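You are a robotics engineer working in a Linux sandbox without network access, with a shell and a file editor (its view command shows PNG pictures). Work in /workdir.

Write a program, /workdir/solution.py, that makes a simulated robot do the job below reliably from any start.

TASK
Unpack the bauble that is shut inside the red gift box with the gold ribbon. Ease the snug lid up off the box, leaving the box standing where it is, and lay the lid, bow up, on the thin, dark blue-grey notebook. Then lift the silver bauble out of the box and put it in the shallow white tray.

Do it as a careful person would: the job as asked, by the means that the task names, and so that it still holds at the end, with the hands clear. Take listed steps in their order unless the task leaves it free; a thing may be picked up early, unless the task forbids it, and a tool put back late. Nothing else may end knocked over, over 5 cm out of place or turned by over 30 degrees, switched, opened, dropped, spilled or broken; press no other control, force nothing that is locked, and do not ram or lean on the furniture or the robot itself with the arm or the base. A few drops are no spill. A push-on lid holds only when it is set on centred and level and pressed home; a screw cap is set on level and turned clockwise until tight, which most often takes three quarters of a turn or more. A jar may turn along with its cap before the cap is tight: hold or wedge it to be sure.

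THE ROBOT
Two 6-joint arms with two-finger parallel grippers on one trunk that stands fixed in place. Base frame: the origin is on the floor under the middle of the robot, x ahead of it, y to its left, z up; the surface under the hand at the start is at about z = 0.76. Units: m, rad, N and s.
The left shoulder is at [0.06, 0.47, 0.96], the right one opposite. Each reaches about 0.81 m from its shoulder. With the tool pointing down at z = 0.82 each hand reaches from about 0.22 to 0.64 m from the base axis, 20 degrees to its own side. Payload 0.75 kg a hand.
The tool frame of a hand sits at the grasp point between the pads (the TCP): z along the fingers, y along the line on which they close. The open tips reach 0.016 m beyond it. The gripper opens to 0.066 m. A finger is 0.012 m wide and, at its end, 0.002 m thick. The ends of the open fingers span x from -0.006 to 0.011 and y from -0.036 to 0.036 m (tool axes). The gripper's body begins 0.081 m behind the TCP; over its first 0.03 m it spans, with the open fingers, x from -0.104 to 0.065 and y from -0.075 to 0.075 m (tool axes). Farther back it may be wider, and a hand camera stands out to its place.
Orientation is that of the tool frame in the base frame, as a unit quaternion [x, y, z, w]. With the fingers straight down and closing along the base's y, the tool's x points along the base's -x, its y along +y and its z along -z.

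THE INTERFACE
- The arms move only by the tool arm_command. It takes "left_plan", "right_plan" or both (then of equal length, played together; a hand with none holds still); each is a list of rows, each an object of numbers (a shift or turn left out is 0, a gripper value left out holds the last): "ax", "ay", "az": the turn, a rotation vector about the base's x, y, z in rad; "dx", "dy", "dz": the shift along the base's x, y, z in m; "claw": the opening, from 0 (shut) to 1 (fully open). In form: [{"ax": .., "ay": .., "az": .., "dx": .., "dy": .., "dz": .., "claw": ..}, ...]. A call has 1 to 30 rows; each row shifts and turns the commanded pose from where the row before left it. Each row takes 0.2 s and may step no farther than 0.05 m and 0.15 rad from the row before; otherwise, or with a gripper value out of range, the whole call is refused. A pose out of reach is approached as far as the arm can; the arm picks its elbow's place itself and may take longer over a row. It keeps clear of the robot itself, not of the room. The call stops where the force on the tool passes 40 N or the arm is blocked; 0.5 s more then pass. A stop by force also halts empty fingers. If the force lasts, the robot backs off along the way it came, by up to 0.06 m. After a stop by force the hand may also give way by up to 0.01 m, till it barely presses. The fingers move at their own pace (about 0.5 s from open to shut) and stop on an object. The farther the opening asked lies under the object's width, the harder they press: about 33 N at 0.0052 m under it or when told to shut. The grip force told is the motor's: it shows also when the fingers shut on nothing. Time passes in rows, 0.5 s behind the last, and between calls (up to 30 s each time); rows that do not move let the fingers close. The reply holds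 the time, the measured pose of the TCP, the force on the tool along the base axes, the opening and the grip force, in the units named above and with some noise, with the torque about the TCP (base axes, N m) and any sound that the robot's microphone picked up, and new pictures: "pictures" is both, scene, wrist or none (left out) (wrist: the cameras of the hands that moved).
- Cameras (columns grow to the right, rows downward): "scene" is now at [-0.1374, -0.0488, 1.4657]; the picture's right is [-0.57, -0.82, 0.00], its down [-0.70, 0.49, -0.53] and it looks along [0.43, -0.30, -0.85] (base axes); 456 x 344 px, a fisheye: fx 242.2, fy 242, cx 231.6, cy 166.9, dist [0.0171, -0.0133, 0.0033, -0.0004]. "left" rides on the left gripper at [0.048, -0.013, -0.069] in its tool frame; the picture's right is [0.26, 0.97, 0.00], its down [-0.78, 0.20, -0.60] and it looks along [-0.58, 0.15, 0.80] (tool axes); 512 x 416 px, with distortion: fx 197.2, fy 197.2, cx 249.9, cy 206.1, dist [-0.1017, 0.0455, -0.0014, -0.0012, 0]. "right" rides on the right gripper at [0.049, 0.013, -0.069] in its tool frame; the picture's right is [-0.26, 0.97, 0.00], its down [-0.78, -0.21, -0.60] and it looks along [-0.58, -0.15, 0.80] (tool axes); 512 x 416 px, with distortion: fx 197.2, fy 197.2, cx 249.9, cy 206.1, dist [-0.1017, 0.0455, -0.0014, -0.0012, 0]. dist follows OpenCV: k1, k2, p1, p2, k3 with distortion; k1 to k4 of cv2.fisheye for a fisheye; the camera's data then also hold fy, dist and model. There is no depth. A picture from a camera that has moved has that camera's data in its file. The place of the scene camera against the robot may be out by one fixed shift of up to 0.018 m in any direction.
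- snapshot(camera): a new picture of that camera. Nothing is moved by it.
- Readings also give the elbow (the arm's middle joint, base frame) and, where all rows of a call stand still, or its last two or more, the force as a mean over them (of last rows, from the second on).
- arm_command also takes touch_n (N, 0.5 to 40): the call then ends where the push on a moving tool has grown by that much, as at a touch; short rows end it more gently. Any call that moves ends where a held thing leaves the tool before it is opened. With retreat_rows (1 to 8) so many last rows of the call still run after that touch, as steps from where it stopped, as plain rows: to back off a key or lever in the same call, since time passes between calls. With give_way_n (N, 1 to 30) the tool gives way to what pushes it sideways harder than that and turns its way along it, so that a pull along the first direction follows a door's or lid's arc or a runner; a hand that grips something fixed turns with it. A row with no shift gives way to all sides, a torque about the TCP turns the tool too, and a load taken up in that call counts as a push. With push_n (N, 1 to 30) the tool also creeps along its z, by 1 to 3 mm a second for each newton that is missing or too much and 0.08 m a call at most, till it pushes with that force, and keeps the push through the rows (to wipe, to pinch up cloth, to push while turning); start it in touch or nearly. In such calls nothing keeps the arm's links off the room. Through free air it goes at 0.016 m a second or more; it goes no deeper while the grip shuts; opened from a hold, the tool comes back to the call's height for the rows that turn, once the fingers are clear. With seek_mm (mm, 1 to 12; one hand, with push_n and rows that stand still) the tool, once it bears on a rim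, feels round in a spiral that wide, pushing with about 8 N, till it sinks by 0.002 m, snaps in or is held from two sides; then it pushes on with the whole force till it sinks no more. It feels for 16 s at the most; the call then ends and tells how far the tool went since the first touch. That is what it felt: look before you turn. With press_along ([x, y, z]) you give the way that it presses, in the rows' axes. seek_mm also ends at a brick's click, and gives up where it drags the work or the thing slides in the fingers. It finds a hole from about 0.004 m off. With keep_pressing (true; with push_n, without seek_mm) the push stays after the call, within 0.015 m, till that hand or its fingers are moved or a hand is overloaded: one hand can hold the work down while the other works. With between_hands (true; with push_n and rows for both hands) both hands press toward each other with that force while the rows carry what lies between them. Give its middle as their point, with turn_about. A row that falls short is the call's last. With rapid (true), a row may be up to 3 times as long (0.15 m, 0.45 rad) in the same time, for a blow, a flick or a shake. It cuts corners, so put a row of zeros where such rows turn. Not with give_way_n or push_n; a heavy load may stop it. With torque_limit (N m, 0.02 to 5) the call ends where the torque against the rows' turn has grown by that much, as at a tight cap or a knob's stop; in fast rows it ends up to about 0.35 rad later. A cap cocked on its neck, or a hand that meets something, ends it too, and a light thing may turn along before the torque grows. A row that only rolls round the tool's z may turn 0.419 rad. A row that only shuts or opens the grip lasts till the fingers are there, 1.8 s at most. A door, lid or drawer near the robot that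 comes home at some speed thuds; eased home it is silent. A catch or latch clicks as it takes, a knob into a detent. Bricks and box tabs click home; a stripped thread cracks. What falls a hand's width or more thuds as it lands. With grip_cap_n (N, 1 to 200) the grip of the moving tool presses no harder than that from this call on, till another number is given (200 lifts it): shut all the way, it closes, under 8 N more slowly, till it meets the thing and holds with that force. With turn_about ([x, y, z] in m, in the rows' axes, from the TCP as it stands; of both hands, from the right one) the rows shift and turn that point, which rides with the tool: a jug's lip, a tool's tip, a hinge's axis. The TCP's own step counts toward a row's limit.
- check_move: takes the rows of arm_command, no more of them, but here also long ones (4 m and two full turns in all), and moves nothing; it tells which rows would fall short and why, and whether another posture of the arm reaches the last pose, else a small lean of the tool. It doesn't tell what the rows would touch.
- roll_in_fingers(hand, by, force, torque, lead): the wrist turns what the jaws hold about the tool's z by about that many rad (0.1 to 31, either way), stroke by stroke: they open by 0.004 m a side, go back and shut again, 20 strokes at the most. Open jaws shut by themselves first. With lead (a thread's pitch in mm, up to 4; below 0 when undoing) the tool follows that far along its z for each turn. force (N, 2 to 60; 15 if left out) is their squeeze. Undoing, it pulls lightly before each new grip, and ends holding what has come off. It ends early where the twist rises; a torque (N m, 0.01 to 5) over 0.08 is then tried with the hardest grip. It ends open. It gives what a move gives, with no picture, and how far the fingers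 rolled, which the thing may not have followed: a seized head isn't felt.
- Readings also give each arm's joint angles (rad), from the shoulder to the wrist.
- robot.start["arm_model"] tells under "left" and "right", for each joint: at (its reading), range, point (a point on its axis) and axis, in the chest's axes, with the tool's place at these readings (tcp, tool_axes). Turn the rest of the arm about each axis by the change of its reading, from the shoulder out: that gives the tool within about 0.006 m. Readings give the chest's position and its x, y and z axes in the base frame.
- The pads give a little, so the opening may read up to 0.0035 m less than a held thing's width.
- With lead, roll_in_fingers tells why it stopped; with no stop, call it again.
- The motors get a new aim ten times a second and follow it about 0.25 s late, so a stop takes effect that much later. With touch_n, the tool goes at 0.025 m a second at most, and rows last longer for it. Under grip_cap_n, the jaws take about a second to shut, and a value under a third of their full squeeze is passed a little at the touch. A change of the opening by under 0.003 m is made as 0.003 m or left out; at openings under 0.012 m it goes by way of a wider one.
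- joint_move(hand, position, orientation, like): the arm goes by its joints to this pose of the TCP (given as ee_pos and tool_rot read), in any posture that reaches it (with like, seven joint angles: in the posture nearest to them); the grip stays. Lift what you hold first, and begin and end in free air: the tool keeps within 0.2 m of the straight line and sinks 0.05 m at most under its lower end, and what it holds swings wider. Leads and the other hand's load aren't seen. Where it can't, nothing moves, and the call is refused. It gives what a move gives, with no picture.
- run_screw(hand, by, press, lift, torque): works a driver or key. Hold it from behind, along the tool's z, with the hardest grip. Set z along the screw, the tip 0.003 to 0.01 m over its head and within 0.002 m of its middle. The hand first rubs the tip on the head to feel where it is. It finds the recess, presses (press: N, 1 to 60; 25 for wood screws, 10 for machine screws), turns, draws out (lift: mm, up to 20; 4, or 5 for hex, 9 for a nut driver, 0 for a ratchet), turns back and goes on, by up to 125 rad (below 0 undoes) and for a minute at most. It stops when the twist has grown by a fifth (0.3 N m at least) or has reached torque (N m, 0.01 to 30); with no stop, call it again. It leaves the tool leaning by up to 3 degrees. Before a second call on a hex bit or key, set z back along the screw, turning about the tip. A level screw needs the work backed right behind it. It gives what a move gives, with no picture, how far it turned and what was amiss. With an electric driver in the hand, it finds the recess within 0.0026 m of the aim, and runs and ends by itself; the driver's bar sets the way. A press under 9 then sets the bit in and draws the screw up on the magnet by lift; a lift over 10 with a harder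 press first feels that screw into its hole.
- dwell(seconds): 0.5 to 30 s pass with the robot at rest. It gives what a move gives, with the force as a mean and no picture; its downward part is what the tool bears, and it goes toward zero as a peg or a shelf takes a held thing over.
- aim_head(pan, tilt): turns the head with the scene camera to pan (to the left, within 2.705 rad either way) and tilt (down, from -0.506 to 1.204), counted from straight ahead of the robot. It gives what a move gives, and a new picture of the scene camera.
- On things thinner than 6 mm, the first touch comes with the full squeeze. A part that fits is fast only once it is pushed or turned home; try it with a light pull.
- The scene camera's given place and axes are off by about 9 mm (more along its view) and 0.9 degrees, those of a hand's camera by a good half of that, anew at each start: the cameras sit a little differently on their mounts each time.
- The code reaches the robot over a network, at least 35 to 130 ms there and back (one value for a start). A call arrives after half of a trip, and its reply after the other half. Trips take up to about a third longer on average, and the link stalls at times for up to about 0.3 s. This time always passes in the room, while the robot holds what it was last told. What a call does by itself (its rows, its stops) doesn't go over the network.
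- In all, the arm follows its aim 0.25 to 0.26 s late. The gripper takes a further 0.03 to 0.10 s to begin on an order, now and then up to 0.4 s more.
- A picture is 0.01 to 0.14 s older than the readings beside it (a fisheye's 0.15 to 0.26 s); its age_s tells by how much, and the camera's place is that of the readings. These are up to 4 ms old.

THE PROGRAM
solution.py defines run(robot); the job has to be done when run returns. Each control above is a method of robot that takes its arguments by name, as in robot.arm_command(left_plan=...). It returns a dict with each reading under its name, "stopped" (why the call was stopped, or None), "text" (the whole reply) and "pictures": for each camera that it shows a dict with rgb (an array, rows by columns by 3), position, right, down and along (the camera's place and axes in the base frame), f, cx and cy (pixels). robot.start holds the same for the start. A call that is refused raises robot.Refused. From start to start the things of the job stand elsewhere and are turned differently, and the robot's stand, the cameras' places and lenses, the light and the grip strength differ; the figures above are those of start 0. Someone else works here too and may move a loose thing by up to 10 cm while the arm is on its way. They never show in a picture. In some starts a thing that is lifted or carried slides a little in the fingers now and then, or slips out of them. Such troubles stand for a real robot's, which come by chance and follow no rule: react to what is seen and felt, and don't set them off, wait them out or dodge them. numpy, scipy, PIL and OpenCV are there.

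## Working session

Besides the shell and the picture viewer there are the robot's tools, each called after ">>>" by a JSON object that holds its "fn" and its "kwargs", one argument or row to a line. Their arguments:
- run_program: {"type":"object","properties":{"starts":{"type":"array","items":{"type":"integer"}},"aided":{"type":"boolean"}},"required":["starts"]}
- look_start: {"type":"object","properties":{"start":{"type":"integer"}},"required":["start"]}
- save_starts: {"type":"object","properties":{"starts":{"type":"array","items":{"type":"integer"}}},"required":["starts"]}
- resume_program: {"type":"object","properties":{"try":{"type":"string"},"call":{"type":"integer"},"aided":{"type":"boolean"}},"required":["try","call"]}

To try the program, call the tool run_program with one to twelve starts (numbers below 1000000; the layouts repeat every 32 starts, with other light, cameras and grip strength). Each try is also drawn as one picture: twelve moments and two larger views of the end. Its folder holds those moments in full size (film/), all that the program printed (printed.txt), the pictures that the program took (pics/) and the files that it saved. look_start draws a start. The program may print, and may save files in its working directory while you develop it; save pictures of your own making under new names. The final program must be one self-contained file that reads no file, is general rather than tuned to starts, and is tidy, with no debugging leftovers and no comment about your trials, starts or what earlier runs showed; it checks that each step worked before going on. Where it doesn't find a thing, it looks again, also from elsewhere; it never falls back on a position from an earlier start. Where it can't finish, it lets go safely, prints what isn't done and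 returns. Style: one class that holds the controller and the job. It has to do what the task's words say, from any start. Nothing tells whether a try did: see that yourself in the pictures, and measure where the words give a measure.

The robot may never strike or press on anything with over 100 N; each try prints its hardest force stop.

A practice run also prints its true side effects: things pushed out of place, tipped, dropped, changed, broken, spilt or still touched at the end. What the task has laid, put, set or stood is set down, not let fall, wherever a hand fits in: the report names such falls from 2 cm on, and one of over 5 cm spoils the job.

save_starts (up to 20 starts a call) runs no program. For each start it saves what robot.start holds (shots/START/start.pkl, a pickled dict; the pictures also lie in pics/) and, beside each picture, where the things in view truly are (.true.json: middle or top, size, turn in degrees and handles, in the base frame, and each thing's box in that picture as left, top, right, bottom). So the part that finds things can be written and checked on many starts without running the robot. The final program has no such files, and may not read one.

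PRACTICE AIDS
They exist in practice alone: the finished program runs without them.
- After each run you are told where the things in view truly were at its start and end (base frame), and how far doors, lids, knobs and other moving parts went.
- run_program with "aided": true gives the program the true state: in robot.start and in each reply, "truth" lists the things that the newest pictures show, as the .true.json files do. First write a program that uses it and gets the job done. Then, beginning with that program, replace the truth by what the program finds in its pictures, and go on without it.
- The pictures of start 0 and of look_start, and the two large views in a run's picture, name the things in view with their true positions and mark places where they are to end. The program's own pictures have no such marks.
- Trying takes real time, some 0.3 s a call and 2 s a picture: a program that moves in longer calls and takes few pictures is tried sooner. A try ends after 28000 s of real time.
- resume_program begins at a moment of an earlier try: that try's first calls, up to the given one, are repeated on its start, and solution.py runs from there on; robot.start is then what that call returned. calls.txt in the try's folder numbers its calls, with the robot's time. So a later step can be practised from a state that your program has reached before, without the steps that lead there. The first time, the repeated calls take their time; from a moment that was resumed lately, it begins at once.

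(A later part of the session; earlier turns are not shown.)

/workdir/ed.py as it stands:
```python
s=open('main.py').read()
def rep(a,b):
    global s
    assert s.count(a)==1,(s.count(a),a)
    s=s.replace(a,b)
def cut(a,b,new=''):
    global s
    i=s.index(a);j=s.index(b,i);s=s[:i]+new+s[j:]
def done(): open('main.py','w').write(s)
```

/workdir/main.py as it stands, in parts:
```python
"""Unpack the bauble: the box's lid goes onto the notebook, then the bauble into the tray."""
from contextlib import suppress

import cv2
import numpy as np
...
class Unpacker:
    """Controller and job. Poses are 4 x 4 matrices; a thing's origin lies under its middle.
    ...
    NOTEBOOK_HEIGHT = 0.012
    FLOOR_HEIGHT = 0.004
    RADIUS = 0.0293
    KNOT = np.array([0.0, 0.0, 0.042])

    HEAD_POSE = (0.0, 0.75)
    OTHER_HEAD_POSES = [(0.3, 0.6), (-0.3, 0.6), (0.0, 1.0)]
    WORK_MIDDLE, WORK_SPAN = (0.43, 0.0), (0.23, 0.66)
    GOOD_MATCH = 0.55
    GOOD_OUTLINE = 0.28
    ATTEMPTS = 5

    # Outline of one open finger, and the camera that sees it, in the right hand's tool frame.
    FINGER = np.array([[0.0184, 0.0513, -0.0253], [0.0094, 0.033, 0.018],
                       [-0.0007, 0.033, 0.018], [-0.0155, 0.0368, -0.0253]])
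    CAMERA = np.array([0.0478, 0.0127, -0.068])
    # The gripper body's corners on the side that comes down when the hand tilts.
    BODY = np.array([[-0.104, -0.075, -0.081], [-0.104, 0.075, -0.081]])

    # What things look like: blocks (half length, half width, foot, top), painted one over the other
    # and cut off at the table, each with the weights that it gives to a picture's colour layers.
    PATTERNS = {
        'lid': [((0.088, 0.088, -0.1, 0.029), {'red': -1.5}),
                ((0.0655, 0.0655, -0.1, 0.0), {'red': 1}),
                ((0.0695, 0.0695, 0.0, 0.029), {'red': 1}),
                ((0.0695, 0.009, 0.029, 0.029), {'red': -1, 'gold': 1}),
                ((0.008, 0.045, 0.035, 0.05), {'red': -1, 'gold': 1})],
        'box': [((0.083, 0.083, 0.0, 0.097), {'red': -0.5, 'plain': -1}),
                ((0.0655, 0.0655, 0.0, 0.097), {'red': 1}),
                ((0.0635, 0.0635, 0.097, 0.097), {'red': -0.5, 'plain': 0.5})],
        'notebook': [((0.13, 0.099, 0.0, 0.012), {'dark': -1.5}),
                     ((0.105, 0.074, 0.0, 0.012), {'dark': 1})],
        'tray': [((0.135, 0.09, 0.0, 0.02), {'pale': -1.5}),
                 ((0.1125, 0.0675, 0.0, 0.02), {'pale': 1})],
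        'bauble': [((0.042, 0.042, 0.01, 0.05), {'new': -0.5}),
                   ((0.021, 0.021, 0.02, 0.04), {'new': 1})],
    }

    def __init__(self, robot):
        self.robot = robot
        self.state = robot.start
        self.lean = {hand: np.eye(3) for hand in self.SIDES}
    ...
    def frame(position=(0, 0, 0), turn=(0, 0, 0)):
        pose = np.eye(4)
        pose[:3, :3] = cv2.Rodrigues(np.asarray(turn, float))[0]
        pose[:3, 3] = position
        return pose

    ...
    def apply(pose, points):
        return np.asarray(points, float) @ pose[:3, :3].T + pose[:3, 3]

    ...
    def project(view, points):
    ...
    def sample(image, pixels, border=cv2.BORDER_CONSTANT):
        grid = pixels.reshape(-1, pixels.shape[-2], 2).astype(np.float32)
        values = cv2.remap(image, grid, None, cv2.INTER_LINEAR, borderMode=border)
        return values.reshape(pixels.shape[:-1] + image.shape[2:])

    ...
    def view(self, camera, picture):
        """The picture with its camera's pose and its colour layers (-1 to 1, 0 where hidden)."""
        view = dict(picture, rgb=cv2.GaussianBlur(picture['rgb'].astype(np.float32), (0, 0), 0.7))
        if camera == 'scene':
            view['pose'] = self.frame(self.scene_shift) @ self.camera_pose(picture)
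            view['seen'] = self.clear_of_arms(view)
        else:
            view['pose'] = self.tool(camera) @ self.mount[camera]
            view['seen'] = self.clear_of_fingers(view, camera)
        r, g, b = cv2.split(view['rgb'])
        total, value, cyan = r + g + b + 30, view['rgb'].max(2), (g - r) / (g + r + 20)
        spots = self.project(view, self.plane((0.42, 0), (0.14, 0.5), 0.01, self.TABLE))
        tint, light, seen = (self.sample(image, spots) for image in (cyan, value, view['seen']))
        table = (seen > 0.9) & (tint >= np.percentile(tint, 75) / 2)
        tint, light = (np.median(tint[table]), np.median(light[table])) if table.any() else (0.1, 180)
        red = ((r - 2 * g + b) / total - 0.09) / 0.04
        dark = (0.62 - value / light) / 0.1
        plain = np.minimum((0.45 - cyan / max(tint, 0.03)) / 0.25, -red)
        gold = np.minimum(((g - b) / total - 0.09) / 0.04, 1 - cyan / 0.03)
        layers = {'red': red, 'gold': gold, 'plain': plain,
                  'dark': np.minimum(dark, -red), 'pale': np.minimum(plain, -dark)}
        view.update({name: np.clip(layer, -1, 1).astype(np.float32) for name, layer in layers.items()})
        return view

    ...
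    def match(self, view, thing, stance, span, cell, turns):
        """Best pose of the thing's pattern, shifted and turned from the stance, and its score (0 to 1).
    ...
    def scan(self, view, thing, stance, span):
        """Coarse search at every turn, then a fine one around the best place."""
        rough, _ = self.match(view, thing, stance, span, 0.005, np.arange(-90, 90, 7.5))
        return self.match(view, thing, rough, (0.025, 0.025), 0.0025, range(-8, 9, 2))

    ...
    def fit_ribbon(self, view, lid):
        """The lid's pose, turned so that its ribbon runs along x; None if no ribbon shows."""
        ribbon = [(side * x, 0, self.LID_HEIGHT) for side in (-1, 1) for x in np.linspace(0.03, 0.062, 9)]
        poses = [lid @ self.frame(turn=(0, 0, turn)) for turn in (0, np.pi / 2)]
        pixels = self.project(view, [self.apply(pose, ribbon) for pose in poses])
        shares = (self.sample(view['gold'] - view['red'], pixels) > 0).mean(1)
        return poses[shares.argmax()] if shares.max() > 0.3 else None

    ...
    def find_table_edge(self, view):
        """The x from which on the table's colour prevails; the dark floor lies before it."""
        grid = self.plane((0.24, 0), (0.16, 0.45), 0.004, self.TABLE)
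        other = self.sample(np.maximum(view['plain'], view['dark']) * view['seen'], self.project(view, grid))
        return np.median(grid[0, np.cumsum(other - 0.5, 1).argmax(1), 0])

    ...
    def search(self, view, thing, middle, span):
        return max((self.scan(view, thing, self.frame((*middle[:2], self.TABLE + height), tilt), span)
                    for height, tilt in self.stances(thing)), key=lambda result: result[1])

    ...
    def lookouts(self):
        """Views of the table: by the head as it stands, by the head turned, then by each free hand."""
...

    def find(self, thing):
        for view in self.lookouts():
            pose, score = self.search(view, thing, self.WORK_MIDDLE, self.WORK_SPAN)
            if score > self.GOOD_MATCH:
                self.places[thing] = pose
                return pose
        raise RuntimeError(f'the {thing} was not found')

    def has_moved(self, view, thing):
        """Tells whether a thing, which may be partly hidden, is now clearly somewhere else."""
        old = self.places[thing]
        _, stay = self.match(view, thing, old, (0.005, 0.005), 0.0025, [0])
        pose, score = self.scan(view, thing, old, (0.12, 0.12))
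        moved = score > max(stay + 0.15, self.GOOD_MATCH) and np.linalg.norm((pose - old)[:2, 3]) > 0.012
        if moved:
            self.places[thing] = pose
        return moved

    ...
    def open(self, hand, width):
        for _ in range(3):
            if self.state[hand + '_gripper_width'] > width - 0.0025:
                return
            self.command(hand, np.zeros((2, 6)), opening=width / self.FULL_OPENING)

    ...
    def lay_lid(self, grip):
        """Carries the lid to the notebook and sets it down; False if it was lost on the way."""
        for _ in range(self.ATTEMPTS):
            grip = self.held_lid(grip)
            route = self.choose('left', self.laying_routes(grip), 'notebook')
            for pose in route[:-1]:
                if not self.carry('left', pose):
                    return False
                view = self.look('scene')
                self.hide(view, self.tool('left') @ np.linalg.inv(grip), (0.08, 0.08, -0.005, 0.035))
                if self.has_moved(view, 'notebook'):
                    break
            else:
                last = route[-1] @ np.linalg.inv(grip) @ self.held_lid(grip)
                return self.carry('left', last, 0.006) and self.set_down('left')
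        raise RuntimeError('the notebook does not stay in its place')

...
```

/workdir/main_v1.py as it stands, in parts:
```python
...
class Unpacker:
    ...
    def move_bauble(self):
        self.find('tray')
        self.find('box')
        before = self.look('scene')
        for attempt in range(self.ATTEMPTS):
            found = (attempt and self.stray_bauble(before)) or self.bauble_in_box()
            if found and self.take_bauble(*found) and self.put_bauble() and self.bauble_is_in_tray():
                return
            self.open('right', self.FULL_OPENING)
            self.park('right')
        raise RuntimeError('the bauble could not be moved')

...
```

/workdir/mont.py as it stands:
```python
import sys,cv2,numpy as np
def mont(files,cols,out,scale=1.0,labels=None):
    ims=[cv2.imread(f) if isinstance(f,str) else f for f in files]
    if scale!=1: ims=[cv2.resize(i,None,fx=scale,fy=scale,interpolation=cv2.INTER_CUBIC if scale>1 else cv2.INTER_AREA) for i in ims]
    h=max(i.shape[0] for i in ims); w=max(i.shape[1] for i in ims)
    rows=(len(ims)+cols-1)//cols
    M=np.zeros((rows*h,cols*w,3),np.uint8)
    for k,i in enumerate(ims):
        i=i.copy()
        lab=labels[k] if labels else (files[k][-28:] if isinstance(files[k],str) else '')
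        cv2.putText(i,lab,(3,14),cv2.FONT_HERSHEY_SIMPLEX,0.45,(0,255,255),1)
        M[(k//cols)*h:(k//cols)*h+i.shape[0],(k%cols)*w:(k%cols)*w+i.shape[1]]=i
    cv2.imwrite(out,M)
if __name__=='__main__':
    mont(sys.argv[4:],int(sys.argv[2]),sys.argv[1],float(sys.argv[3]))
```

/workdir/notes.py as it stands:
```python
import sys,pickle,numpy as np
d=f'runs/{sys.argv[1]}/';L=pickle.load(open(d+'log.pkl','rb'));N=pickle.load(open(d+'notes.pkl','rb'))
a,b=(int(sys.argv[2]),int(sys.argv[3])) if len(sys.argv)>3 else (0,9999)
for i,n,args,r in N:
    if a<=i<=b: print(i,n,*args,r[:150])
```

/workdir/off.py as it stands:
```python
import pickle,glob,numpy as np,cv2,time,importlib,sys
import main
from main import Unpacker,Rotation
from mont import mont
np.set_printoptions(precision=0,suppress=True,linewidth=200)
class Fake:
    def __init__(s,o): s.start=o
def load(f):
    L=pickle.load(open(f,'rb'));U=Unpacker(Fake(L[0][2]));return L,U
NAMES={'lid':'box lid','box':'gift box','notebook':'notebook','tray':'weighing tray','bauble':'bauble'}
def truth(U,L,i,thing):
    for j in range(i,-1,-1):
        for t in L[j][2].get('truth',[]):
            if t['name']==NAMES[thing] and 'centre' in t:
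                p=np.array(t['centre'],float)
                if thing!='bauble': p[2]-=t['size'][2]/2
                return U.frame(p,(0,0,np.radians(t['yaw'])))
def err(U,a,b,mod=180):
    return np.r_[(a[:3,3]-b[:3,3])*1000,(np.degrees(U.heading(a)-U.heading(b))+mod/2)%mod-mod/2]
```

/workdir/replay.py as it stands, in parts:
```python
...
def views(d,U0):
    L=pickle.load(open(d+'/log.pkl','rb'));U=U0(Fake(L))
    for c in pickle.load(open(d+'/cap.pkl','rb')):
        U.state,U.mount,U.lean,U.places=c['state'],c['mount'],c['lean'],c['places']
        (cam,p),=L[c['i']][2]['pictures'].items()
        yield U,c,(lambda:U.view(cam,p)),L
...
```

View /workdir/v/m.png

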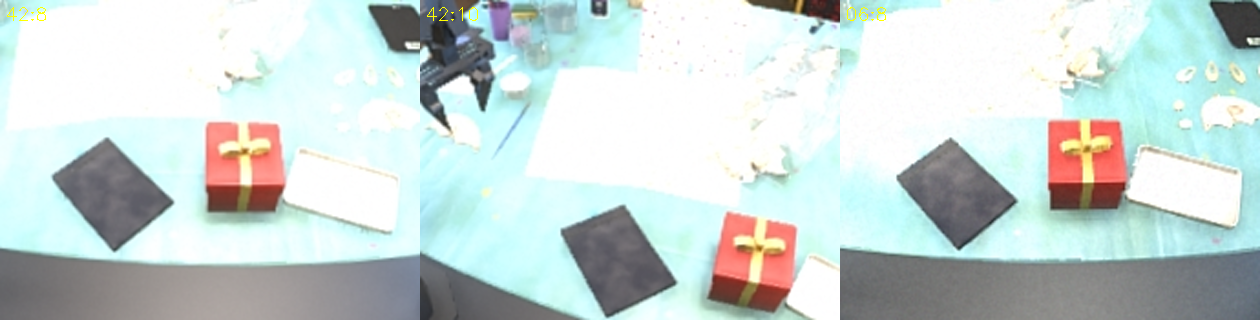

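```bash
cd /workdir && for r in 015_start96 014_start50; do python notes.py $r | grep tray | head -5 | cut -c1-90; done; cat > o12.py <<'EOF'
from off import *
ims=[]
for d,thing in (('013_start42','lid'),('015_start96','tray'),('014_start50','tray')):
    L,U=load(f'runs/{d}/log.pkl');N=pickle.load(open(f'runs/{d}/notes.pkl','rb'))
    i=[i for i,n,a,r in N if n=='scan' and a[0]==thing][0]
    U.state=[o for n,k,o in L[:i] if 'left_ee_pos' in o][-1]
    v=U.view('scene',L[i][2]['pictures']['scene'])
    lay=('red','gold') if thing=='lid' else ('pale','seen')
    row=[v['rgb'].astype(np.uint8)]+[np.dstack([((v[n]+1)*127).astype(np.uint8)]*3) for n in lay]
    x0=170 if thing=='lid' else 230
    ims.append(np.hstack([cv2.resize(r[150:290,x0:x0+190],None,fx=2,fy=2) for r in row]))
cv2.imwrite('v/m.png',np.vstack(ims)[...,::-1])
EOF
python o12.py
```

```text
54 scan tray (<352 -520 760 h68 t0.0>,0.561)
54 find tray <352 -520 760 h68 t0.0>
70 choose right tray (<339 -170 913 h1 t10.4>,<340 -518 913 h1 t8.6>,<340 -518 840 h1 t8.6
72 scan tray (<340 -526 760 h70 t0.0>,0.701)
72 has_moved tray False
51 scan tray (<298 -302 760 h94 t0.0>,0.618)
51 find tray <298 -302 760 h94 t0.0>
68 choose right tray (<370 10 913 h-180 t7.4>,<291 -295 913 h-180 t8.6>,<291 -295 840 h-18
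70 scan tray (<291 -300 760 h92 t0.0>,0.787)
70 has_moved tray False
```

View /workdir/v/m.png

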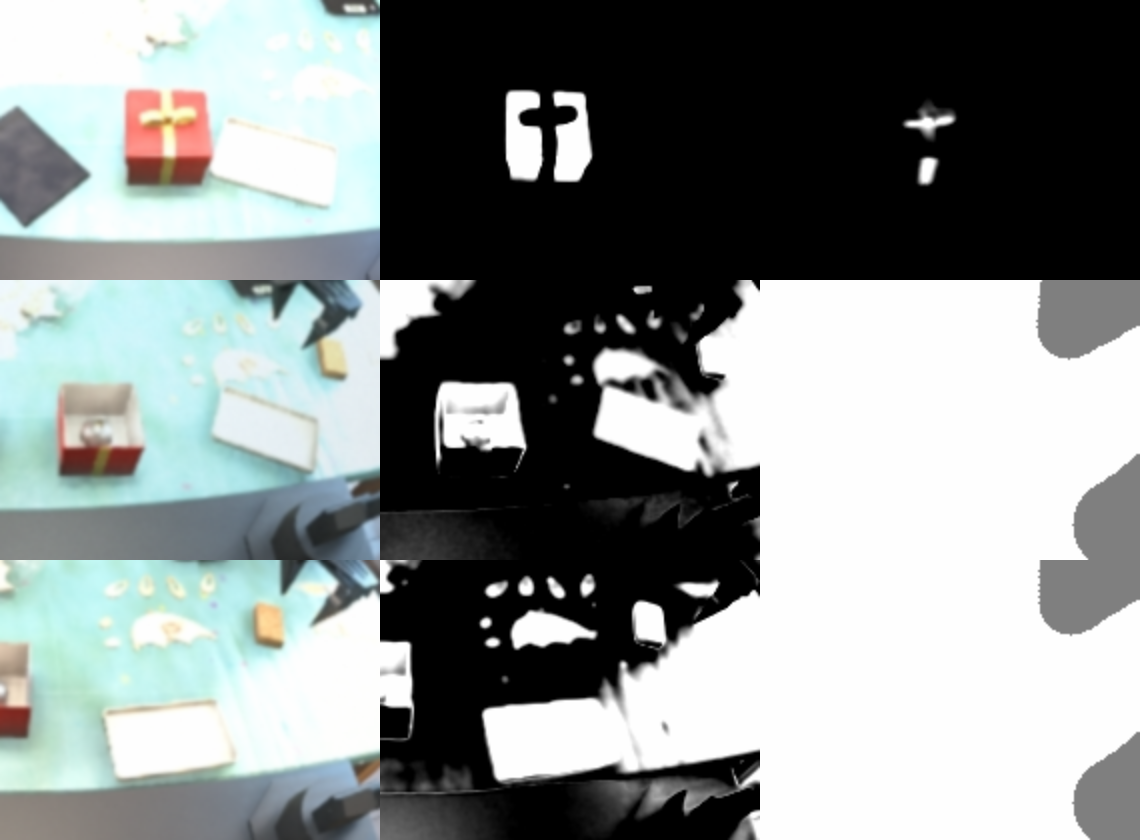

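```bash
cd /workdir && cat > mkset.py <<'EOF'
from off import *
import json,os
TR={}
for s in range(32):
    T={}
    for f in glob.glob(f'shots/{s}/pics/*.true.json'):
        for t in json.load(open(f))['things']:
            if 'centre' in t: T[t['name']]=t
    TR[s]=T
S=[]
for d in sorted(glob.glob('runs/0*')):
    if not os.path.exists(d+'/log.pkl'): continue
    try: L=pickle.load(open(d+'/log.pkl','rb'))
    except Exception: continue
    st=int(d.split('start')[1]);state=L[0][2];got=[]
    for i,e in enumerate(L):
        n,k,o=e
        if 'left_ee_pos' in o: state=o
        p=(o.get('pictures') or {}).get('scene')
        if n=='snapshot' and p and abs(p['along'][1])<.1 and state['left_ee_pos'][1]>.38 and state['right_ee_pos'][1]<-.38 and state['right_ee_pos'][2]>1:
            phase=sum(1 for h in ('left','right') if any(kk and kk.get('grip_cap_n') and h+'_plan' in kk for nn,kk,oo in L[:i]))
            if phase<2 and phase not in got and (phase==0 or d[5:8] not in('012','016','017')):
                got.append(phase);S.append(dict(run=d[5:],phase=phase,pic=p,state={k:v for k,v in state.items() if k not in('pictures','truth')},start={k:v for k,v in L[0][2].items() if k not in('pictures','truth')},T=TR[st%32]))
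pickle.dump(S,open('set.pkl','wb'));print(len(S),len({s['run'][3:] for s in S}))
EOF
python mkset.py; cat > o13.py <<'EOF'
from off import *
S=pickle.load(open('set.pkl','rb'))
def evaluate(U0,thing,sel=lambda s:True,show=6):
    R=[]
    for s in S:
        if not sel(s): continue
        U=U0(Fake(s['start']));U.state=s['state'];v=U.view('scene',s['pic']);U.table_edge=U.find_table_edge(v)
        t=s['T'][NAMES[thing if thing!='box' else 'lid']];z=.831 if thing=='lid' else .76
        T=U.frame((*t['centre'][:2],z),(0,0,np.radians(t['yaw']+(90 if thing=='lid' else 0))))
        p,a=U.scan(v,thing,T,(.035,.035))
        best=(None,0)
        for mid,span in (((.43,T[1,3]+.08+.33),(.23,.33)),((.43,T[1,3]-.08-.33),(.23,.33)),((T[0,3]+.08+.13,T[1,3]),(.13,.08))):
            lo,hi=max(mid[1]-span[1],-.66),min(mid[1]+span[1],.66);xl,xh=mid[0]-span[0],min(mid[0]+span[0],.66)
            if hi<=lo or xh<=xl: continue
            r=U.match(v,thing,U.frame(((xl+xh)/2,(lo+hi)/2,z)),((xh-xl)/2,(hi-lo)/2),.005,np.arange(-90,90,7.5))
            if r[1]>best[1]: best=r
        R.append((a-best[1],a,best[1],s['run'],s['phase'],None if best[0] is None else (best[0][:2,3]*100).round(),err(U,p,T)))
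    R.sort(key=lambda r:r[0])
    print(thing,len(R),'true pct',np.round(np.percentile([r[1] for r in R],[0,5,50])*100),'false',np.round(np.percentile([r[2] for r in R],[50,95,100])*100),'yaw err',np.percentile([abs(r[6][3]) for r in R],[50,95,100]))
    for r in R[:show]: print('  %.2f %.2f %.2f'%r[:3],*r[3:])
if __name__=='__main__':
    evaluate(Unpacker,'tray');evaluate(Unpacker,'notebook',lambda s:s['phase']==0,3);evaluate(Unpacker,'lid',lambda s:s['phase']==0,3);evaluate(Unpacker,'box',lambda s:s['phase']==1,3)
EOF
time python o13.py
```

```text
68 37
tray 68 true pct [56. 66. 89.] false [43. 50. 55.] yaw err [0. 4. 6.]
  0.07 0.56 0.49 015_start96 0 [ 43. -49.] [23. 20.  0.  6.]
  0.07 0.56 0.49 015_start96 1 [ 43. -49.] [23. 20.  0.  6.]
  0.15 0.62 0.47 014_start50 1 [46. -0.] [13. 15.  0.  0.]
  0.17 0.61 0.44 014_start50 0 [ 26. -22.] [13. 15.  0.  0.]
  0.18 0.74 0.55 014_start51 1 [ 48. -12.] [ 0. -8.  0.  0.]
  0.28 0.82 0.54 014_start58 0 [ 26. -25.] [-5. 37.  0. -2.]
notebook 42 true pct [84. 87. 92.] false [35. 44. 47.] yaw err [0. 2. 2.]
  0.45 0.92 0.47 014_start62 0 [41. 14.] [ 23. -10.   0.   0.]
  0.46 0.90 0.44 015_start104 0 [48. 18.] [ 13. -13.   0.   0.]
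  0.46 0.93 0.47 015_start98 0 [30. 25.] [10. 27.  0.  0.]
lid 42 true pct [52. 60. 78.] false [ 0. 15. 18.] yaw err [2. 2. 2.]
  0.52 0.52 0.00 013_start42 0 None [-13.   8.   0.  -2.]
  0.54 0.54 0.00 012_start42 0 None [-13.   8.   0.  -2.]
  0.60 0.78 0.18 014_start62 0 [46. -5.] [ 25. -13.   0.   0.]
box 26 true pct [63. 66. 74.] false [34. 42. 46.] yaw err [88. 88. 88.]
  0.28 0.74 0.46 015_start97 1 [ 21. -61.] [ 3.  5.  0. 86.]
  0.30 0.63 0.33 014_start51 1 [ 40. -15.] [-3. -3.  0. 88.]
  0.31 0.72 0.41 015_start99 1 [ 21. -61.] [ 8. 25.  0. 88.]
real	1m3.227s
user	1m3.163s
sys	0m0.172s
```

```bash
cd /workdir && cat > o14.py <<'EOF'
from o13 import *
def variant(pat,ks=5,th=6):
    class V(Unpacker):
        PATTERNS=dict(Unpacker.PATTERNS,tray=pat)
        def view(s,c,p):
            v=super().view(c,p);b=v['rgb'][...,2]
            v['line']=np.clip((cv2.morphologyEx(b,cv2.MORPH_BLACKHAT,np.ones((ks,ks),np.uint8))-th)/th,-1,1).astype(np.float32);return v
    return V
sel=lambda s:s['phase']==1 or s['run'][:3]>'015'
k=int(sys.argv[1])
A=lambda w,wo,wi,a=(.116,.071),b=(.105,.06):[((.135,.09,0,.02),{'pale':-1.5,'line':-wo}),((*a,0,.02),{'line':w}),((*b,.01,.01),{'pale':1,'line':-wi})]
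for name,V in [('a',variant(A(2,0,0))),('b',variant(A(2,.5,.3))),('c',variant(A(2,1,.5),5,4)),('d',variant(A(3,.5,.3),7,6)),('e',variant(A(2,.5,.3,(.114,.069),(.107,.062)),5,4)),('f',variant(A(1.2,.5,.3),5,3))][k::2]:
    print(name,end=' ');evaluate(V,'tray',sel,3)
EOF
python o14.py 0 > v/a.txt & python o14.py 1 > v/b.txt; wait; cat v/a.txt v/b.txt
```

```text
a tray 38 true pct [55. 57. 80.] false [26. 36. 43.] yaw err [0. 2. 2.]
  0.22 0.55 0.32 014_start50 1 [ 26. -22.] [ 8. 18.  0.  2.]
  0.26 0.57 0.31 014_start51 1 [ 48. -12.] [ -8. -10.   0.  -2.]
  0.27 0.56 0.29 015_start96 1 [ 38. -44.] [18. 25.  0.  2.]
c tray 38 true pct [61. 70. 77.] false [34. 42. 53.] yaw err [0. 2. 4.]
  0.23 0.61 0.38 014_start51 1 [ 48. -12.] [ -8. -10.   0.  -4.]
  0.26 0.79 0.53 014_start58 1 [ 25. -25.] [-10.  32.   0.  -2.]
  0.29 0.71 0.42 014_start50 1 [ 26. -22.] [ 8. 18.  0.  0.]
e tray 38 true pct [66. 69. 82.] false [36. 46. 50.] yaw err [0. 2. 4.]
  0.23 0.66 0.43 014_start51 1 [ 47. -12.] [ -8. -10.   0.  -4.]
  0.26 0.70 0.43 014_start50 1 [ 26. -22.] [ 8. 18.  0.  0.]
  0.28 0.66 0.38 015_start96 1 [ 42. -48.] [18. 25.  0.  2.]
b tray 38 true pct [59. 66. 77.] false [30. 39. 50.] yaw err [0. 2. 4.]
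  0.24 0.59 0.35 014_start51 1 [ 48. -12.] [ -8. -10.   0.  -4.]
  0.27 0.66 0.39 014_start50 1 [ 26. -22.] [ 8. 18.  0.  0.]
  0.29 0.79 0.50 014_start58 1 [ 25. -25.] [-10.  35.   0.  -2.]
d tray 38 true pct [58. 66. 78.] false [32. 41. 48.] yaw err [0. 2. 4.]
  0.28 0.58 0.30 014_start51 1 [ 47. -12.] [ -8. -10.   0.  -4.]
  0.28 0.66 0.38 014_start50 1 [ 26. -22.] [ 8. 18.  0.  2.]
  0.30 0.78 0.48 014_start58 1 [ 25. -25.] [-10.  32.   0.  -2.]
f tray 38 true pct [67. 70. 82.] false [38. 47. 53.] yaw err [0. 2. 4.]
  0.21 0.67 0.45 014_start51 1 [ 48. -12.] [ -5. -10.   0.  -4.]
  0.25 0.71 0.46 014_start50 1 [ 26. -22.] [ 8. 18.  0.  0.]
  0.28 0.68 0.40 015_start96 1 [ 42. -48.] [18. 25.  0.  2.]
```

```bash
cd /workdir && cat > e5.py <<'EOF'
from ed import *
rep('''{'red': -1, 'gold': 1}),
                ((0.008, 0.045, 0.035, 0.05), {'red': -1, 'gold': 1})],''','''{'red': -3}),
                ((0.008, 0.045, 0.035, 0.05), {'red': -3})],''')
rep('''        'tray': [((0.135, 0.09, 0.0, 0.02), {'pale': -1.5}),
                 ((0.1125, 0.0675, 0.0, 0.02), {'pale': 1})],''','''        'tray': [((0.135, 0.09, 0.0, 0.02), {'pale': -1.5, 'line': -0.5}),
                 ((0.114, 0.069, 0.0, 0.02), {'line': 2}),
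                 ((0.107, 0.062, 0.01, 0.01), {'pale': 1, 'line': -0.3})],''')
rep('''        gold = np.minimum(((g - b) / total - 0.09) / 0.04, 1 - cyan / 0.03)
        layers = {'red': red, 'gold': gold, 'plain': plain,''','''        line = cv2.morphologyEx(b, cv2.MORPH_BLACKHAT, np.ones((5, 5), np.uint8)) / 4 - 1
        layers = {'red': red, 'line': line, 'plain': plain,''')
rep("(self.sample(view['gold'] - view['red'], pixels) > 0).mean(1)","(self.sample(view['red'] * view['seen'], pixels) < 0).mean(1)")
cut('    def find(self, thing)','    def has_moved','''    def find(self, thing, enough=0.6):
        """Looks from place after place till a match is that good, else settles for the best fair one."""
        best = (None, self.FAIR_MATCH)
        for view in self.lookouts():
            best = max(best, self.search(view, thing, self.WORK_MIDDLE, self.WORK_SPAN), key=itemgetter(1))
            if best[1] > enough:
                break
        if best[0] is None:
            raise RuntimeError(f'the {thing} was not found')
        self.places[thing] = best[0]

''')
import ed
ed.s=ed.s.replace('key=lambda result: result[1]','key=itemgetter(1)').replace('GOOD_MATCH = 0.55','FAIR_MATCH = 0.52').replace('GOOD_MATCH','FAIR_MATCH').replace('GOOD_OUTLINE','FAIR_OUTLINE')
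rep('from contextlib import suppress\n','from contextlib import suppress\nfrom operator import itemgetter\n')
rep('''        for _ in range(self.ATTEMPTS):
            self.find('lid')
''','''        for attempt in range(self.ATTEMPTS):
            self.find('lid', 0.7 if attempt else 0.6)
''')
done()
EOF
cp main.py main_v2.py; python e5.py; cat > o15.py <<'EOF'
from o13 import *
from replay import views
evaluate(Unpacker,'lid',lambda s:s['phase']==0,2)
out=[];sc=[]
for d in sorted(glob.glob('runs/01[345]*')):
    for U,c,v,L in views(d,Unpacker):
        if c['n']=='fit_lid':
            view=v();lid=c['r'][0]
            ribbon = [(side * x, 0, U.LID_HEIGHT) for side in (-1, 1) for x in np.linspace(0.03, 0.062, 9)]
            px=U.project(view,[U.apply(lid@U.frame(turn=(0,0,t)),ribbon) for t in (0,np.pi/2)])
            out.append((U.sample(view['red']*view['seen'],px)<0).mean(1));p,s=U.search(view,'lid',lid[:3,3],(.08,.08));sc.append((s*100,abs(err(U,p,lid)[3]),np.linalg.norm(err(U,p,lid)[:2])));break
o=np.array(out);print('ribbon min true',o[:,0].min(),'min diff',(o[:,0]-o[:,1]).min(),'wrist scan',np.min(sc,0),np.max(sc,0))
EOF
python o15.py > v/a.txt & python o10.py | awk '{print $1,$2,$3,$5,$6,$7,$8,$11,$12,$13,$14,$15,$16,$19,$23,$24,$25,$26}' > v/b.txt; wait; cat v/a.txt; grep -v 'start6[59]\|start70\|017_start64' v/b.txt
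```

```text
lid 42 true pct [65. 67. 76.] false [ 4. 33. 35.] yaw err [2. 2. 2.]
  0.41 0.70 0.29 013_start47 0 [49. -7.] [10.  0.  0.  2.]
  0.42 0.75 0.33 015_start104 0 [56. -4.] [ 15. -10.   0.   2.]
ribbon min true 0.5555555555555556 min diff -0.11111111111111105 wrist scan [69.  0.  0.] [90.  3.  4.]
016_start64 38 s [319. -52. 828.] t45 0.57 c[386. -43. 828.] t46/30 1.4s     
016_start64 49 l [319. -52. 828.] t45 0.73 c[328. -60. 792.] t0/0 1.4s 0.61 t43/105 rib True 
016_start64 52 s [319. -52. 828.] t45 0.56 c[389. -46. 828.] t46/30 1.8s     
016_start64 53 l [319. -52. 828.] t45 0.64 c[316. -51. 828.] t46/90 1.7s 0.79 t44/104 rib True 
016_start64 55 l [319. -52. 828.] t45 0.85 c[312. -61. 828.] t46/90 1.7s 0.69 t46/97 rib True 
016_start64 57 l [319. -52. 828.] t45 0.83 c[314. -58. 828.] t46/90 1.6s 0.70 t46/96 rib True 
016_start64 59 l [319. -52. 828.] t45 0.83 c[314. -58. 828.] t46/90 1.7s 0.69 t46/96 rib True 
016_start66 39 s [331. 30. 836.] t39 0.71 c[336. 32. 828.] t46/180 1.8s     
016_start66 41 s [331. 30. 836.] t39 0.71 c[336. 32. 828.] t46/180 1.7s     
016_start66 42 l [331. 30. 836.] t39 0.57 c[327. 24. 828.] t46/150 1.7s 0.82 t38/136 rib True 
016_start66 44 l [331. 30. 836.] t39 0.77 c[337. 22. 828.] t46/150 1.8s 0.65 t38/132 rib True 
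017_start66 39 s [413. 26. 829.] t47 0.48 c[410. -61. 828.] t46/-90 1.8s     
017_start66 50 l [413. 26. 829.] t47 0.79 c[405. 19. 828.] t46/90 1.9s 0.82 t49/90 rib True 
017_start66 53 r [413. 26. 829.] t47 0.65 c[418. 38. 857.] t0/0 1.9s 0.76 t47/90 rib True 
017_start66 56 s [413. 26. 829.] t47 0.47 c[410. -61. 828.] t46/-90 1.7s     
017_start68 39 s [346. 56. 828.] t45 0.35 c[315. -24. 828.] t46/-90 1.6s     
017_start68 50 l [346. 56. 828.] t45 0.68 c[337. 54. 828.] t46/60 1.5s 0.89 t47/77 rib True 
017_start68 53 r [346. 56. 828.] t45 0.66 c[362. 75. 857.] t0/0 1.9s 0.72 t58/74 rib True 
016_start72 40 s [453. 186. 798.] t180 0.84 c[529. 210. 828.] t46/-0 1.5s     
016_start72 51 l [453. 186. 798.] t180 0.72 c[504. 192. 828.] t46/-0 1.4s 0.38 t48/9 rib False 
016_start72 54 r [453. 186. 798.] t180 0.16 c[438. 175. 792.] t0/0 1.4s 0.02 t1/111 rib False 
```

```bash
cd /workdir && cat > e6.py <<'EOF'
from ed import *
rep("(self.sample(view['red'] * view['seen'], pixels) < 0).mean(1)","(self.sample(view['red'], pixels) < 0).mean(1) + (0.1, 0)")
rep("if shares.max() > 0.3 else","if shares.max() > 0.5 else")
done()
EOF
python e6.py; sed -i "s/view\['red'\]\*view\['seen'\]/view['red']/; s/^evaluate.*//" o15.py; python o15.py;  (cat main.py dev.py hook.py; echo "_FAULTS=['left','right'];_RANGE=(0.1,0.5)") > solution.py
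```

```text
ribbon min true 1.0 min diff 0.33333333333333337 wrist scan [69.  0.  0.] [90.  3.  4.]
```

>>> {"fn": "run_program", "kwargs": {
  "starts": [66,68,70,73,74,75],
  "aided": true
}}

```text
start 66: the program crashed; ended at 8 s after 7 calls; force stops 0; side effects: none; picture: runs/018_start66/film.png
truly, at the start (base frame, m): box lid middle [0.41, -0.07, 0.857], turned -90.0 degrees; notebook middle [0.321, 0.17, 0.766], turned 118.0 degrees; weighing tray top [0.345, -0.394, 0.764], turned 180.0 degrees; gift box middle [0.41, -0.07, 0.808], turned -90.0 degrees; weighing tray middle [0.345, -0.394, 0.77], turned 180.0 degrees; wooden oval middle [0.55, -0.31, 0.761], turned -80.0 degrees
truly, at the end (base frame, m): box lid middle [0.41, -0.07, 0.857], turned -90.0 degrees; notebook middle [0.321, 0.17, 0.766], turned 118.0 degrees; weighing tray top [0.345, -0.394, 0.764], turned 180.0 degrees; weighing tray middle [0.345, -0.394, 0.77], turned 180.0 degrees; wooden umbrella middle [0.591, -0.441, 0.761], turned -82.0 degrees; wooden oval middle [0.55, -0.31, 0.761], turned -80.0 degrees; wooden oval middle [0.605, -0.305, 0.761], turned -40.0 degrees; sanding block middle [0.58, -0.68, 0.775], turned -20.0 degrees
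Traceback (most recent call last):
  File "solution.py", line 962, in run
    try: U.unpack()
         ~~~~~~~~^^
  File "solution.py", line 920, in unpack
    self.move_lid()
    ~~~~~~~~~~~~~^^
  File "solution.py", line 729, in move_lid
    self.find('lid', 0.7 if attempt else 0.6)
    ~~~~~~~~~^^^^^^^^^^^^^^^^^^^^^^^^^^^^^^^^
TypeError: _hook.<locals>.find() takes 1 positional argument but 2 were given

start 68: the program crashed; ended at 9 s after 7 calls; force stops 0; side effects: none; picture: runs/018_start68/film.png
truly, at the start (base frame, m): box lid middle [0.315, -0.07, 0.857], turned -90.0 degrees; notebook middle [0.345, 0.234, 0.766], turned -11.0 degrees; weighing tray top [0.342, -0.437, 0.764], turned -91.0 degrees; wooden oval middle [0.455, -0.31, 0.761], turned -80.0 degrees; gift box middle [0.315, -0.07, 0.808], turned -90.0 degrees; weighing tray middle [0.342, -0.437, 0.77], turned -91.0 degrees; wooden oval middle [0.51, -0.305, 0.761], turned -40.0 degrees; wooden umbrella middle [0.496, -0.441, 0.761], turned -82.0 degrees; wooden raindrop middle [0.615, -0.35, 0.761], turned -50.0 degrees; wooden raindrop middle [0.625, -0.42, 0.761], turned -15.0 degrees; wooden raindrop middle [0.62, -0.49, 0.761], turned 10.0 degrees
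truly, at the end (base frame, m): box lid middle [0.315, -0.07, 0.857], turned -90.0 degrees; notebook middle [0.345, 0.234, 0.766], turned -11.0 degrees; weighing tray top [0.342, -0.437, 0.764], turned -91.0 degrees; weighing tray middle [0.342, -0.437, 0.77], turned -91.0 degrees; wooden umbrella middle [0.496, -0.441, 0.761], turned -82.0 degrees; wooden oval middle [0.455, -0.31, 0.761], turned -80.0 degrees; wooden oval middle [0.51, -0.305, 0.761], turned -40.0 degrees; sanding block middle [0.485, -0.68, 0.775], turned -20.0 degrees; wooden raindrop middle [0.62, -0.49, 0.761], turned 10.0 degrees; wooden raindrop middle [0.625, -0.42, 0.761], turned -15.0 degrees; wooden raindrop middle [0.615, -0.35, 0.761], turned -50.0 degrees; wooden raindrop middle [0.635, -0.58, 0.761], turned -28.0 degrees
Traceback (most recent call last):
  File "solution.py", line 962, in run
    try: U.unpack()
         ~~~~~~~~^^
  File "solution.py", line 920, in unpack
    self.move_lid()
    ~~~~~~~~~~~~~^^
  File "solution.py", line 729, in move_lid
    self.find('lid', 0.7 if attempt else 0.6)
    ~~~~~~~~~^^^^^^^^^^^^^^^^^^^^^^^^^^^^^^^^
TypeError: _hook.<locals>.find() takes 1 positional argument but 2 were given

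start 70: the program crashed; ended at 8 s after 7 calls; force stops 0; side effects: none; picture: runs/018_start70/film.png
truly, at the start (base frame, m): box lid middle [0.316, -0.07, 0.857], turned -90.0 degrees; notebook middle [0.322, 0.193, 0.766], turned 135.0 degrees; weighing tray top [0.332, -0.287, 0.764], turned 79.0 degrees; gift box middle [0.316, -0.07, 0.808], turned -90.0 degrees; weighing tray middle [0.332, -0.287, 0.77], turned 79.0 degrees; wooden oval middle [0.456, -0.31, 0.761], turned -80.0 degrees; wooden oval middle [0.511, -0.305, 0.761], turned -40.0 degrees
truly, at the end (base frame, m): box lid middle [0.316, -0.07, 0.857], turned -90.0 degrees; notebook middle [0.322, 0.193, 0.766], turned 135.0 degrees; weighing tray top [0.332, -0.287, 0.764], turned 79.0 degrees; weighing tray middle [0.332, -0.287, 0.77], turned 79.0 degrees; wooden umbrella middle [0.497, -0.441, 0.761], turned -82.0 degrees; wooden oval middle [0.456, -0.31, 0.761], turned -80.0 degrees; wooden oval middle [0.511, -0.305, 0.761], turned -40.0 degrees; sanding block middle [0.486, -0.68, 0.775], turned -20.0 degrees; wooden raindrop middle [0.621, -0.49, 0.761], turned 10.0 degrees; wooden raindrop middle [0.626, -0.42, 0.761], turned -15.0 degrees; wooden raindrop middle [0.616, -0.35, 0.761], turned -50.0 degrees; wooden raindrop middle [0.636, -0.58, 0.761], turned -28.0 degrees
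Traceback (most recent call last):
  File "solution.py", line 962, in run
    try: U.unpack()
         ~~~~~~~~^^
  File "solution.py", line 920, in unpack
    self.move_lid()
    ~~~~~~~~~~~~~^^
  File "solution.py", line 729, in move_lid
    self.find('lid', 0.7 if attempt else 0.6)
    ~~~~~~~~~^^^^^^^^^^^^^^^^^^^^^^^^^^^^^^^^
TypeError: _hook.<locals>.find() takes 1 positional argument but 2 were given

start 73: the program crashed; ended at 8 s after 7 calls; force stops 0; side effects: none; picture: runs/018_start73/film.png
truly, at the start (base frame, m): box lid middle [0.351, -0.17, 0.857], turned -90.0 degrees; notebook middle [0.324, 0.16, 0.766], turned -81.0 degrees; weighing tray top [0.308, -0.393, 0.764], turned 87.0 degrees; weighing tray middle [0.308, -0.393, 0.77], turned 87.0 degrees; gift box middle [0.351, -0.17, 0.808], turned -90.0 degrees; wooden oval middle [0.491, -0.41, 0.761], turned -80.0 degrees; wooden oval middle [0.546, -0.405, 0.761], turned -40.0 degrees; wooden umbrella middle [0.532, -0.541, 0.761], turned -82.0 degrees; wooden raindrop middle [0.651, -0.45, 0.761], turned -50.0 degrees
truly, at the end (base frame, m): box lid middle [0.351, -0.17, 0.857], turned -90.0 degrees; notebook middle [0.324, 0.16, 0.766], turned -81.0 degrees; weighing tray top [0.308, -0.393, 0.764], turned 87.0 degrees; weighing tray middle [0.308, -0.393, 0.77], turned 87.0 degrees; wooden oval middle [0.491, -0.41, 0.761], turned -80.0 degrees; wooden umbrella middle [0.532, -0.541, 0.761], turned -82.0 degrees; wooden oval middle [0.546, -0.405, 0.761], turned -40.0 degrees; gift box middle [0.351, -0.17, 0.808], turned -90.0 degrees; art brush middle [0.61, 0.545, 0.765], turned 2.0 degrees; wooden raindrop middle [0.651, -0.45, 0.761], turned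 -50.0 degrees; wooden raindrop middle [0.661, -0.52, 0.761], turned -15.0 degrees; wooden umbrella middle [0.556, 0.677, 0.761], turned -96.0 degrees
Traceback (most recent call last):
  File "solution.py", line 962, in run
    try: U.unpack()
         ~~~~~~~~^^
  File "solution.py", line 920, in unpack
    self.move_lid()
    ~~~~~~~~~~~~~^^
  File "solution.py", line 729, in move_lid
    self.find('lid', 0.7 if attempt else 0.6)
    ~~~~~~~~~^^^^^^^^^^^^^^^^^^^^^^^^^^^^^^^^
TypeError: _hook.<locals>.find() takes 1 positional argument but 2 were given

start 74: the program crashed; ended at 8 s after 7 calls; force stops 0; side effects: none; picture: runs/018_start74/film.png
truly, at the start (base frame, m): box lid middle [0.38, -0.077, 0.857], turned -90.0 degrees; notebook middle [0.35, 0.177, 0.766], turned 46.0 degrees; weighing tray top [0.354, -0.283, 0.764], turned -110.0 degrees; gift box middle [0.38, -0.077, 0.808], turned -90.0 degrees; weighing tray middle [0.354, -0.283, 0.77], turned -110.0 degrees; wooden oval middle [0.52, -0.317, 0.761], turned -80.0 degrees
truly, at the end (base frame, m): box lid middle [0.38, -0.077, 0.857], turned -90.0 degrees; notebook middle [0.35, 0.177, 0.766], turned 46.0 degrees; weighing tray top [0.354, -0.283, 0.764], turned -110.0 degrees; weighing tray middle [0.354, -0.283, 0.77], turned -110.0 degrees; wooden umbrella middle [0.561, -0.448, 0.761], turned -82.0 degrees; wooden oval middle [0.52, -0.317, 0.761], turned -80.0 degrees; wooden oval middle [0.575, -0.312, 0.761], turned -40.0 degrees; art brush middle [0.61, 0.545, 0.765], turned 2.0 degrees; sanding block middle [0.55, -0.687, 0.775], turned -20.0 degrees; gift box middle [0.38, -0.077, 0.808], turned -90.0 degrees
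Traceback (most recent call last):
  File "solution.py", line 962, in run
    try: U.unpack()
         ~~~~~~~~^^
  File "solution.py", line 920, in unpack
    self.move_lid()
    ~~~~~~~~~~~~~^^
  File "solution.py", line 729, in move_lid
    self.find('lid', 0.7 if attempt else 0.6)
    ~~~~~~~~~^^^^^^^^^^^^^^^^^^^^^^^^^^^^^^^^
TypeError: _hook.<locals>.find() takes 1 positional argument but 2 were given

start 75: the program crashed; ended at 8 s after 7 calls; force stops 0; side effects: none; picture: runs/018_start75/film.png
truly, at the start (base frame, m): box lid middle [0.38, -0.072, 0.857], turned -90.0 degrees; notebook middle [0.373, 0.156, 0.766], turned 103.0 degrees; weighing tray top [0.354, -0.333, 0.764], turned 27.0 degrees; gift box middle [0.38, -0.072, 0.808], turned -90.0 degrees; weighing tray middle [0.354, -0.333, 0.77], turned 27.0 degrees; wooden oval middle [0.52, -0.312, 0.761], turned -80.0 degrees; wooden oval middle [0.575, -0.307, 0.761], turned -40.0 degrees
truly, at the end (base frame, m): box lid middle [0.38, -0.072, 0.857], turned -90.0 degrees; notebook middle [0.373, 0.156, 0.766], turned 103.0 degrees; weighing tray top [0.354, -0.333, 0.764], turned 27.0 degrees; weighing tray middle [0.354, -0.333, 0.77], turned 27.0 degrees; wooden umbrella middle [0.561, -0.443, 0.761], turned -82.0 degrees; wooden oval middle [0.52, -0.312, 0.761], turned -80.0 degrees; wooden oval middle [0.575, -0.307, 0.761], turned -40.0 degrees; sanding block middle [0.55, -0.682, 0.775], turned -20.0 degrees; art brush middle [0.61, 0.595, 0.765], turned 2.0 degrees
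Traceback (most recent call last):
  File "solution.py", line 962, in run
    try: U.unpack()
         ~~~~~~~~^^
  File "solution.py", line 920, in unpack
    self.move_lid()
    ~~~~~~~~~~~~~^^
  File "solution.py", line 729, in move_lid
    self.find('lid', 0.7 if attempt else 0.6)
    ~~~~~~~~~^^^^^^^^^^^^^^^^^^^^^^^^^^^^^^^^
TypeError: _hook.<locals>.find() takes 1 positional argument but 2 were given
```

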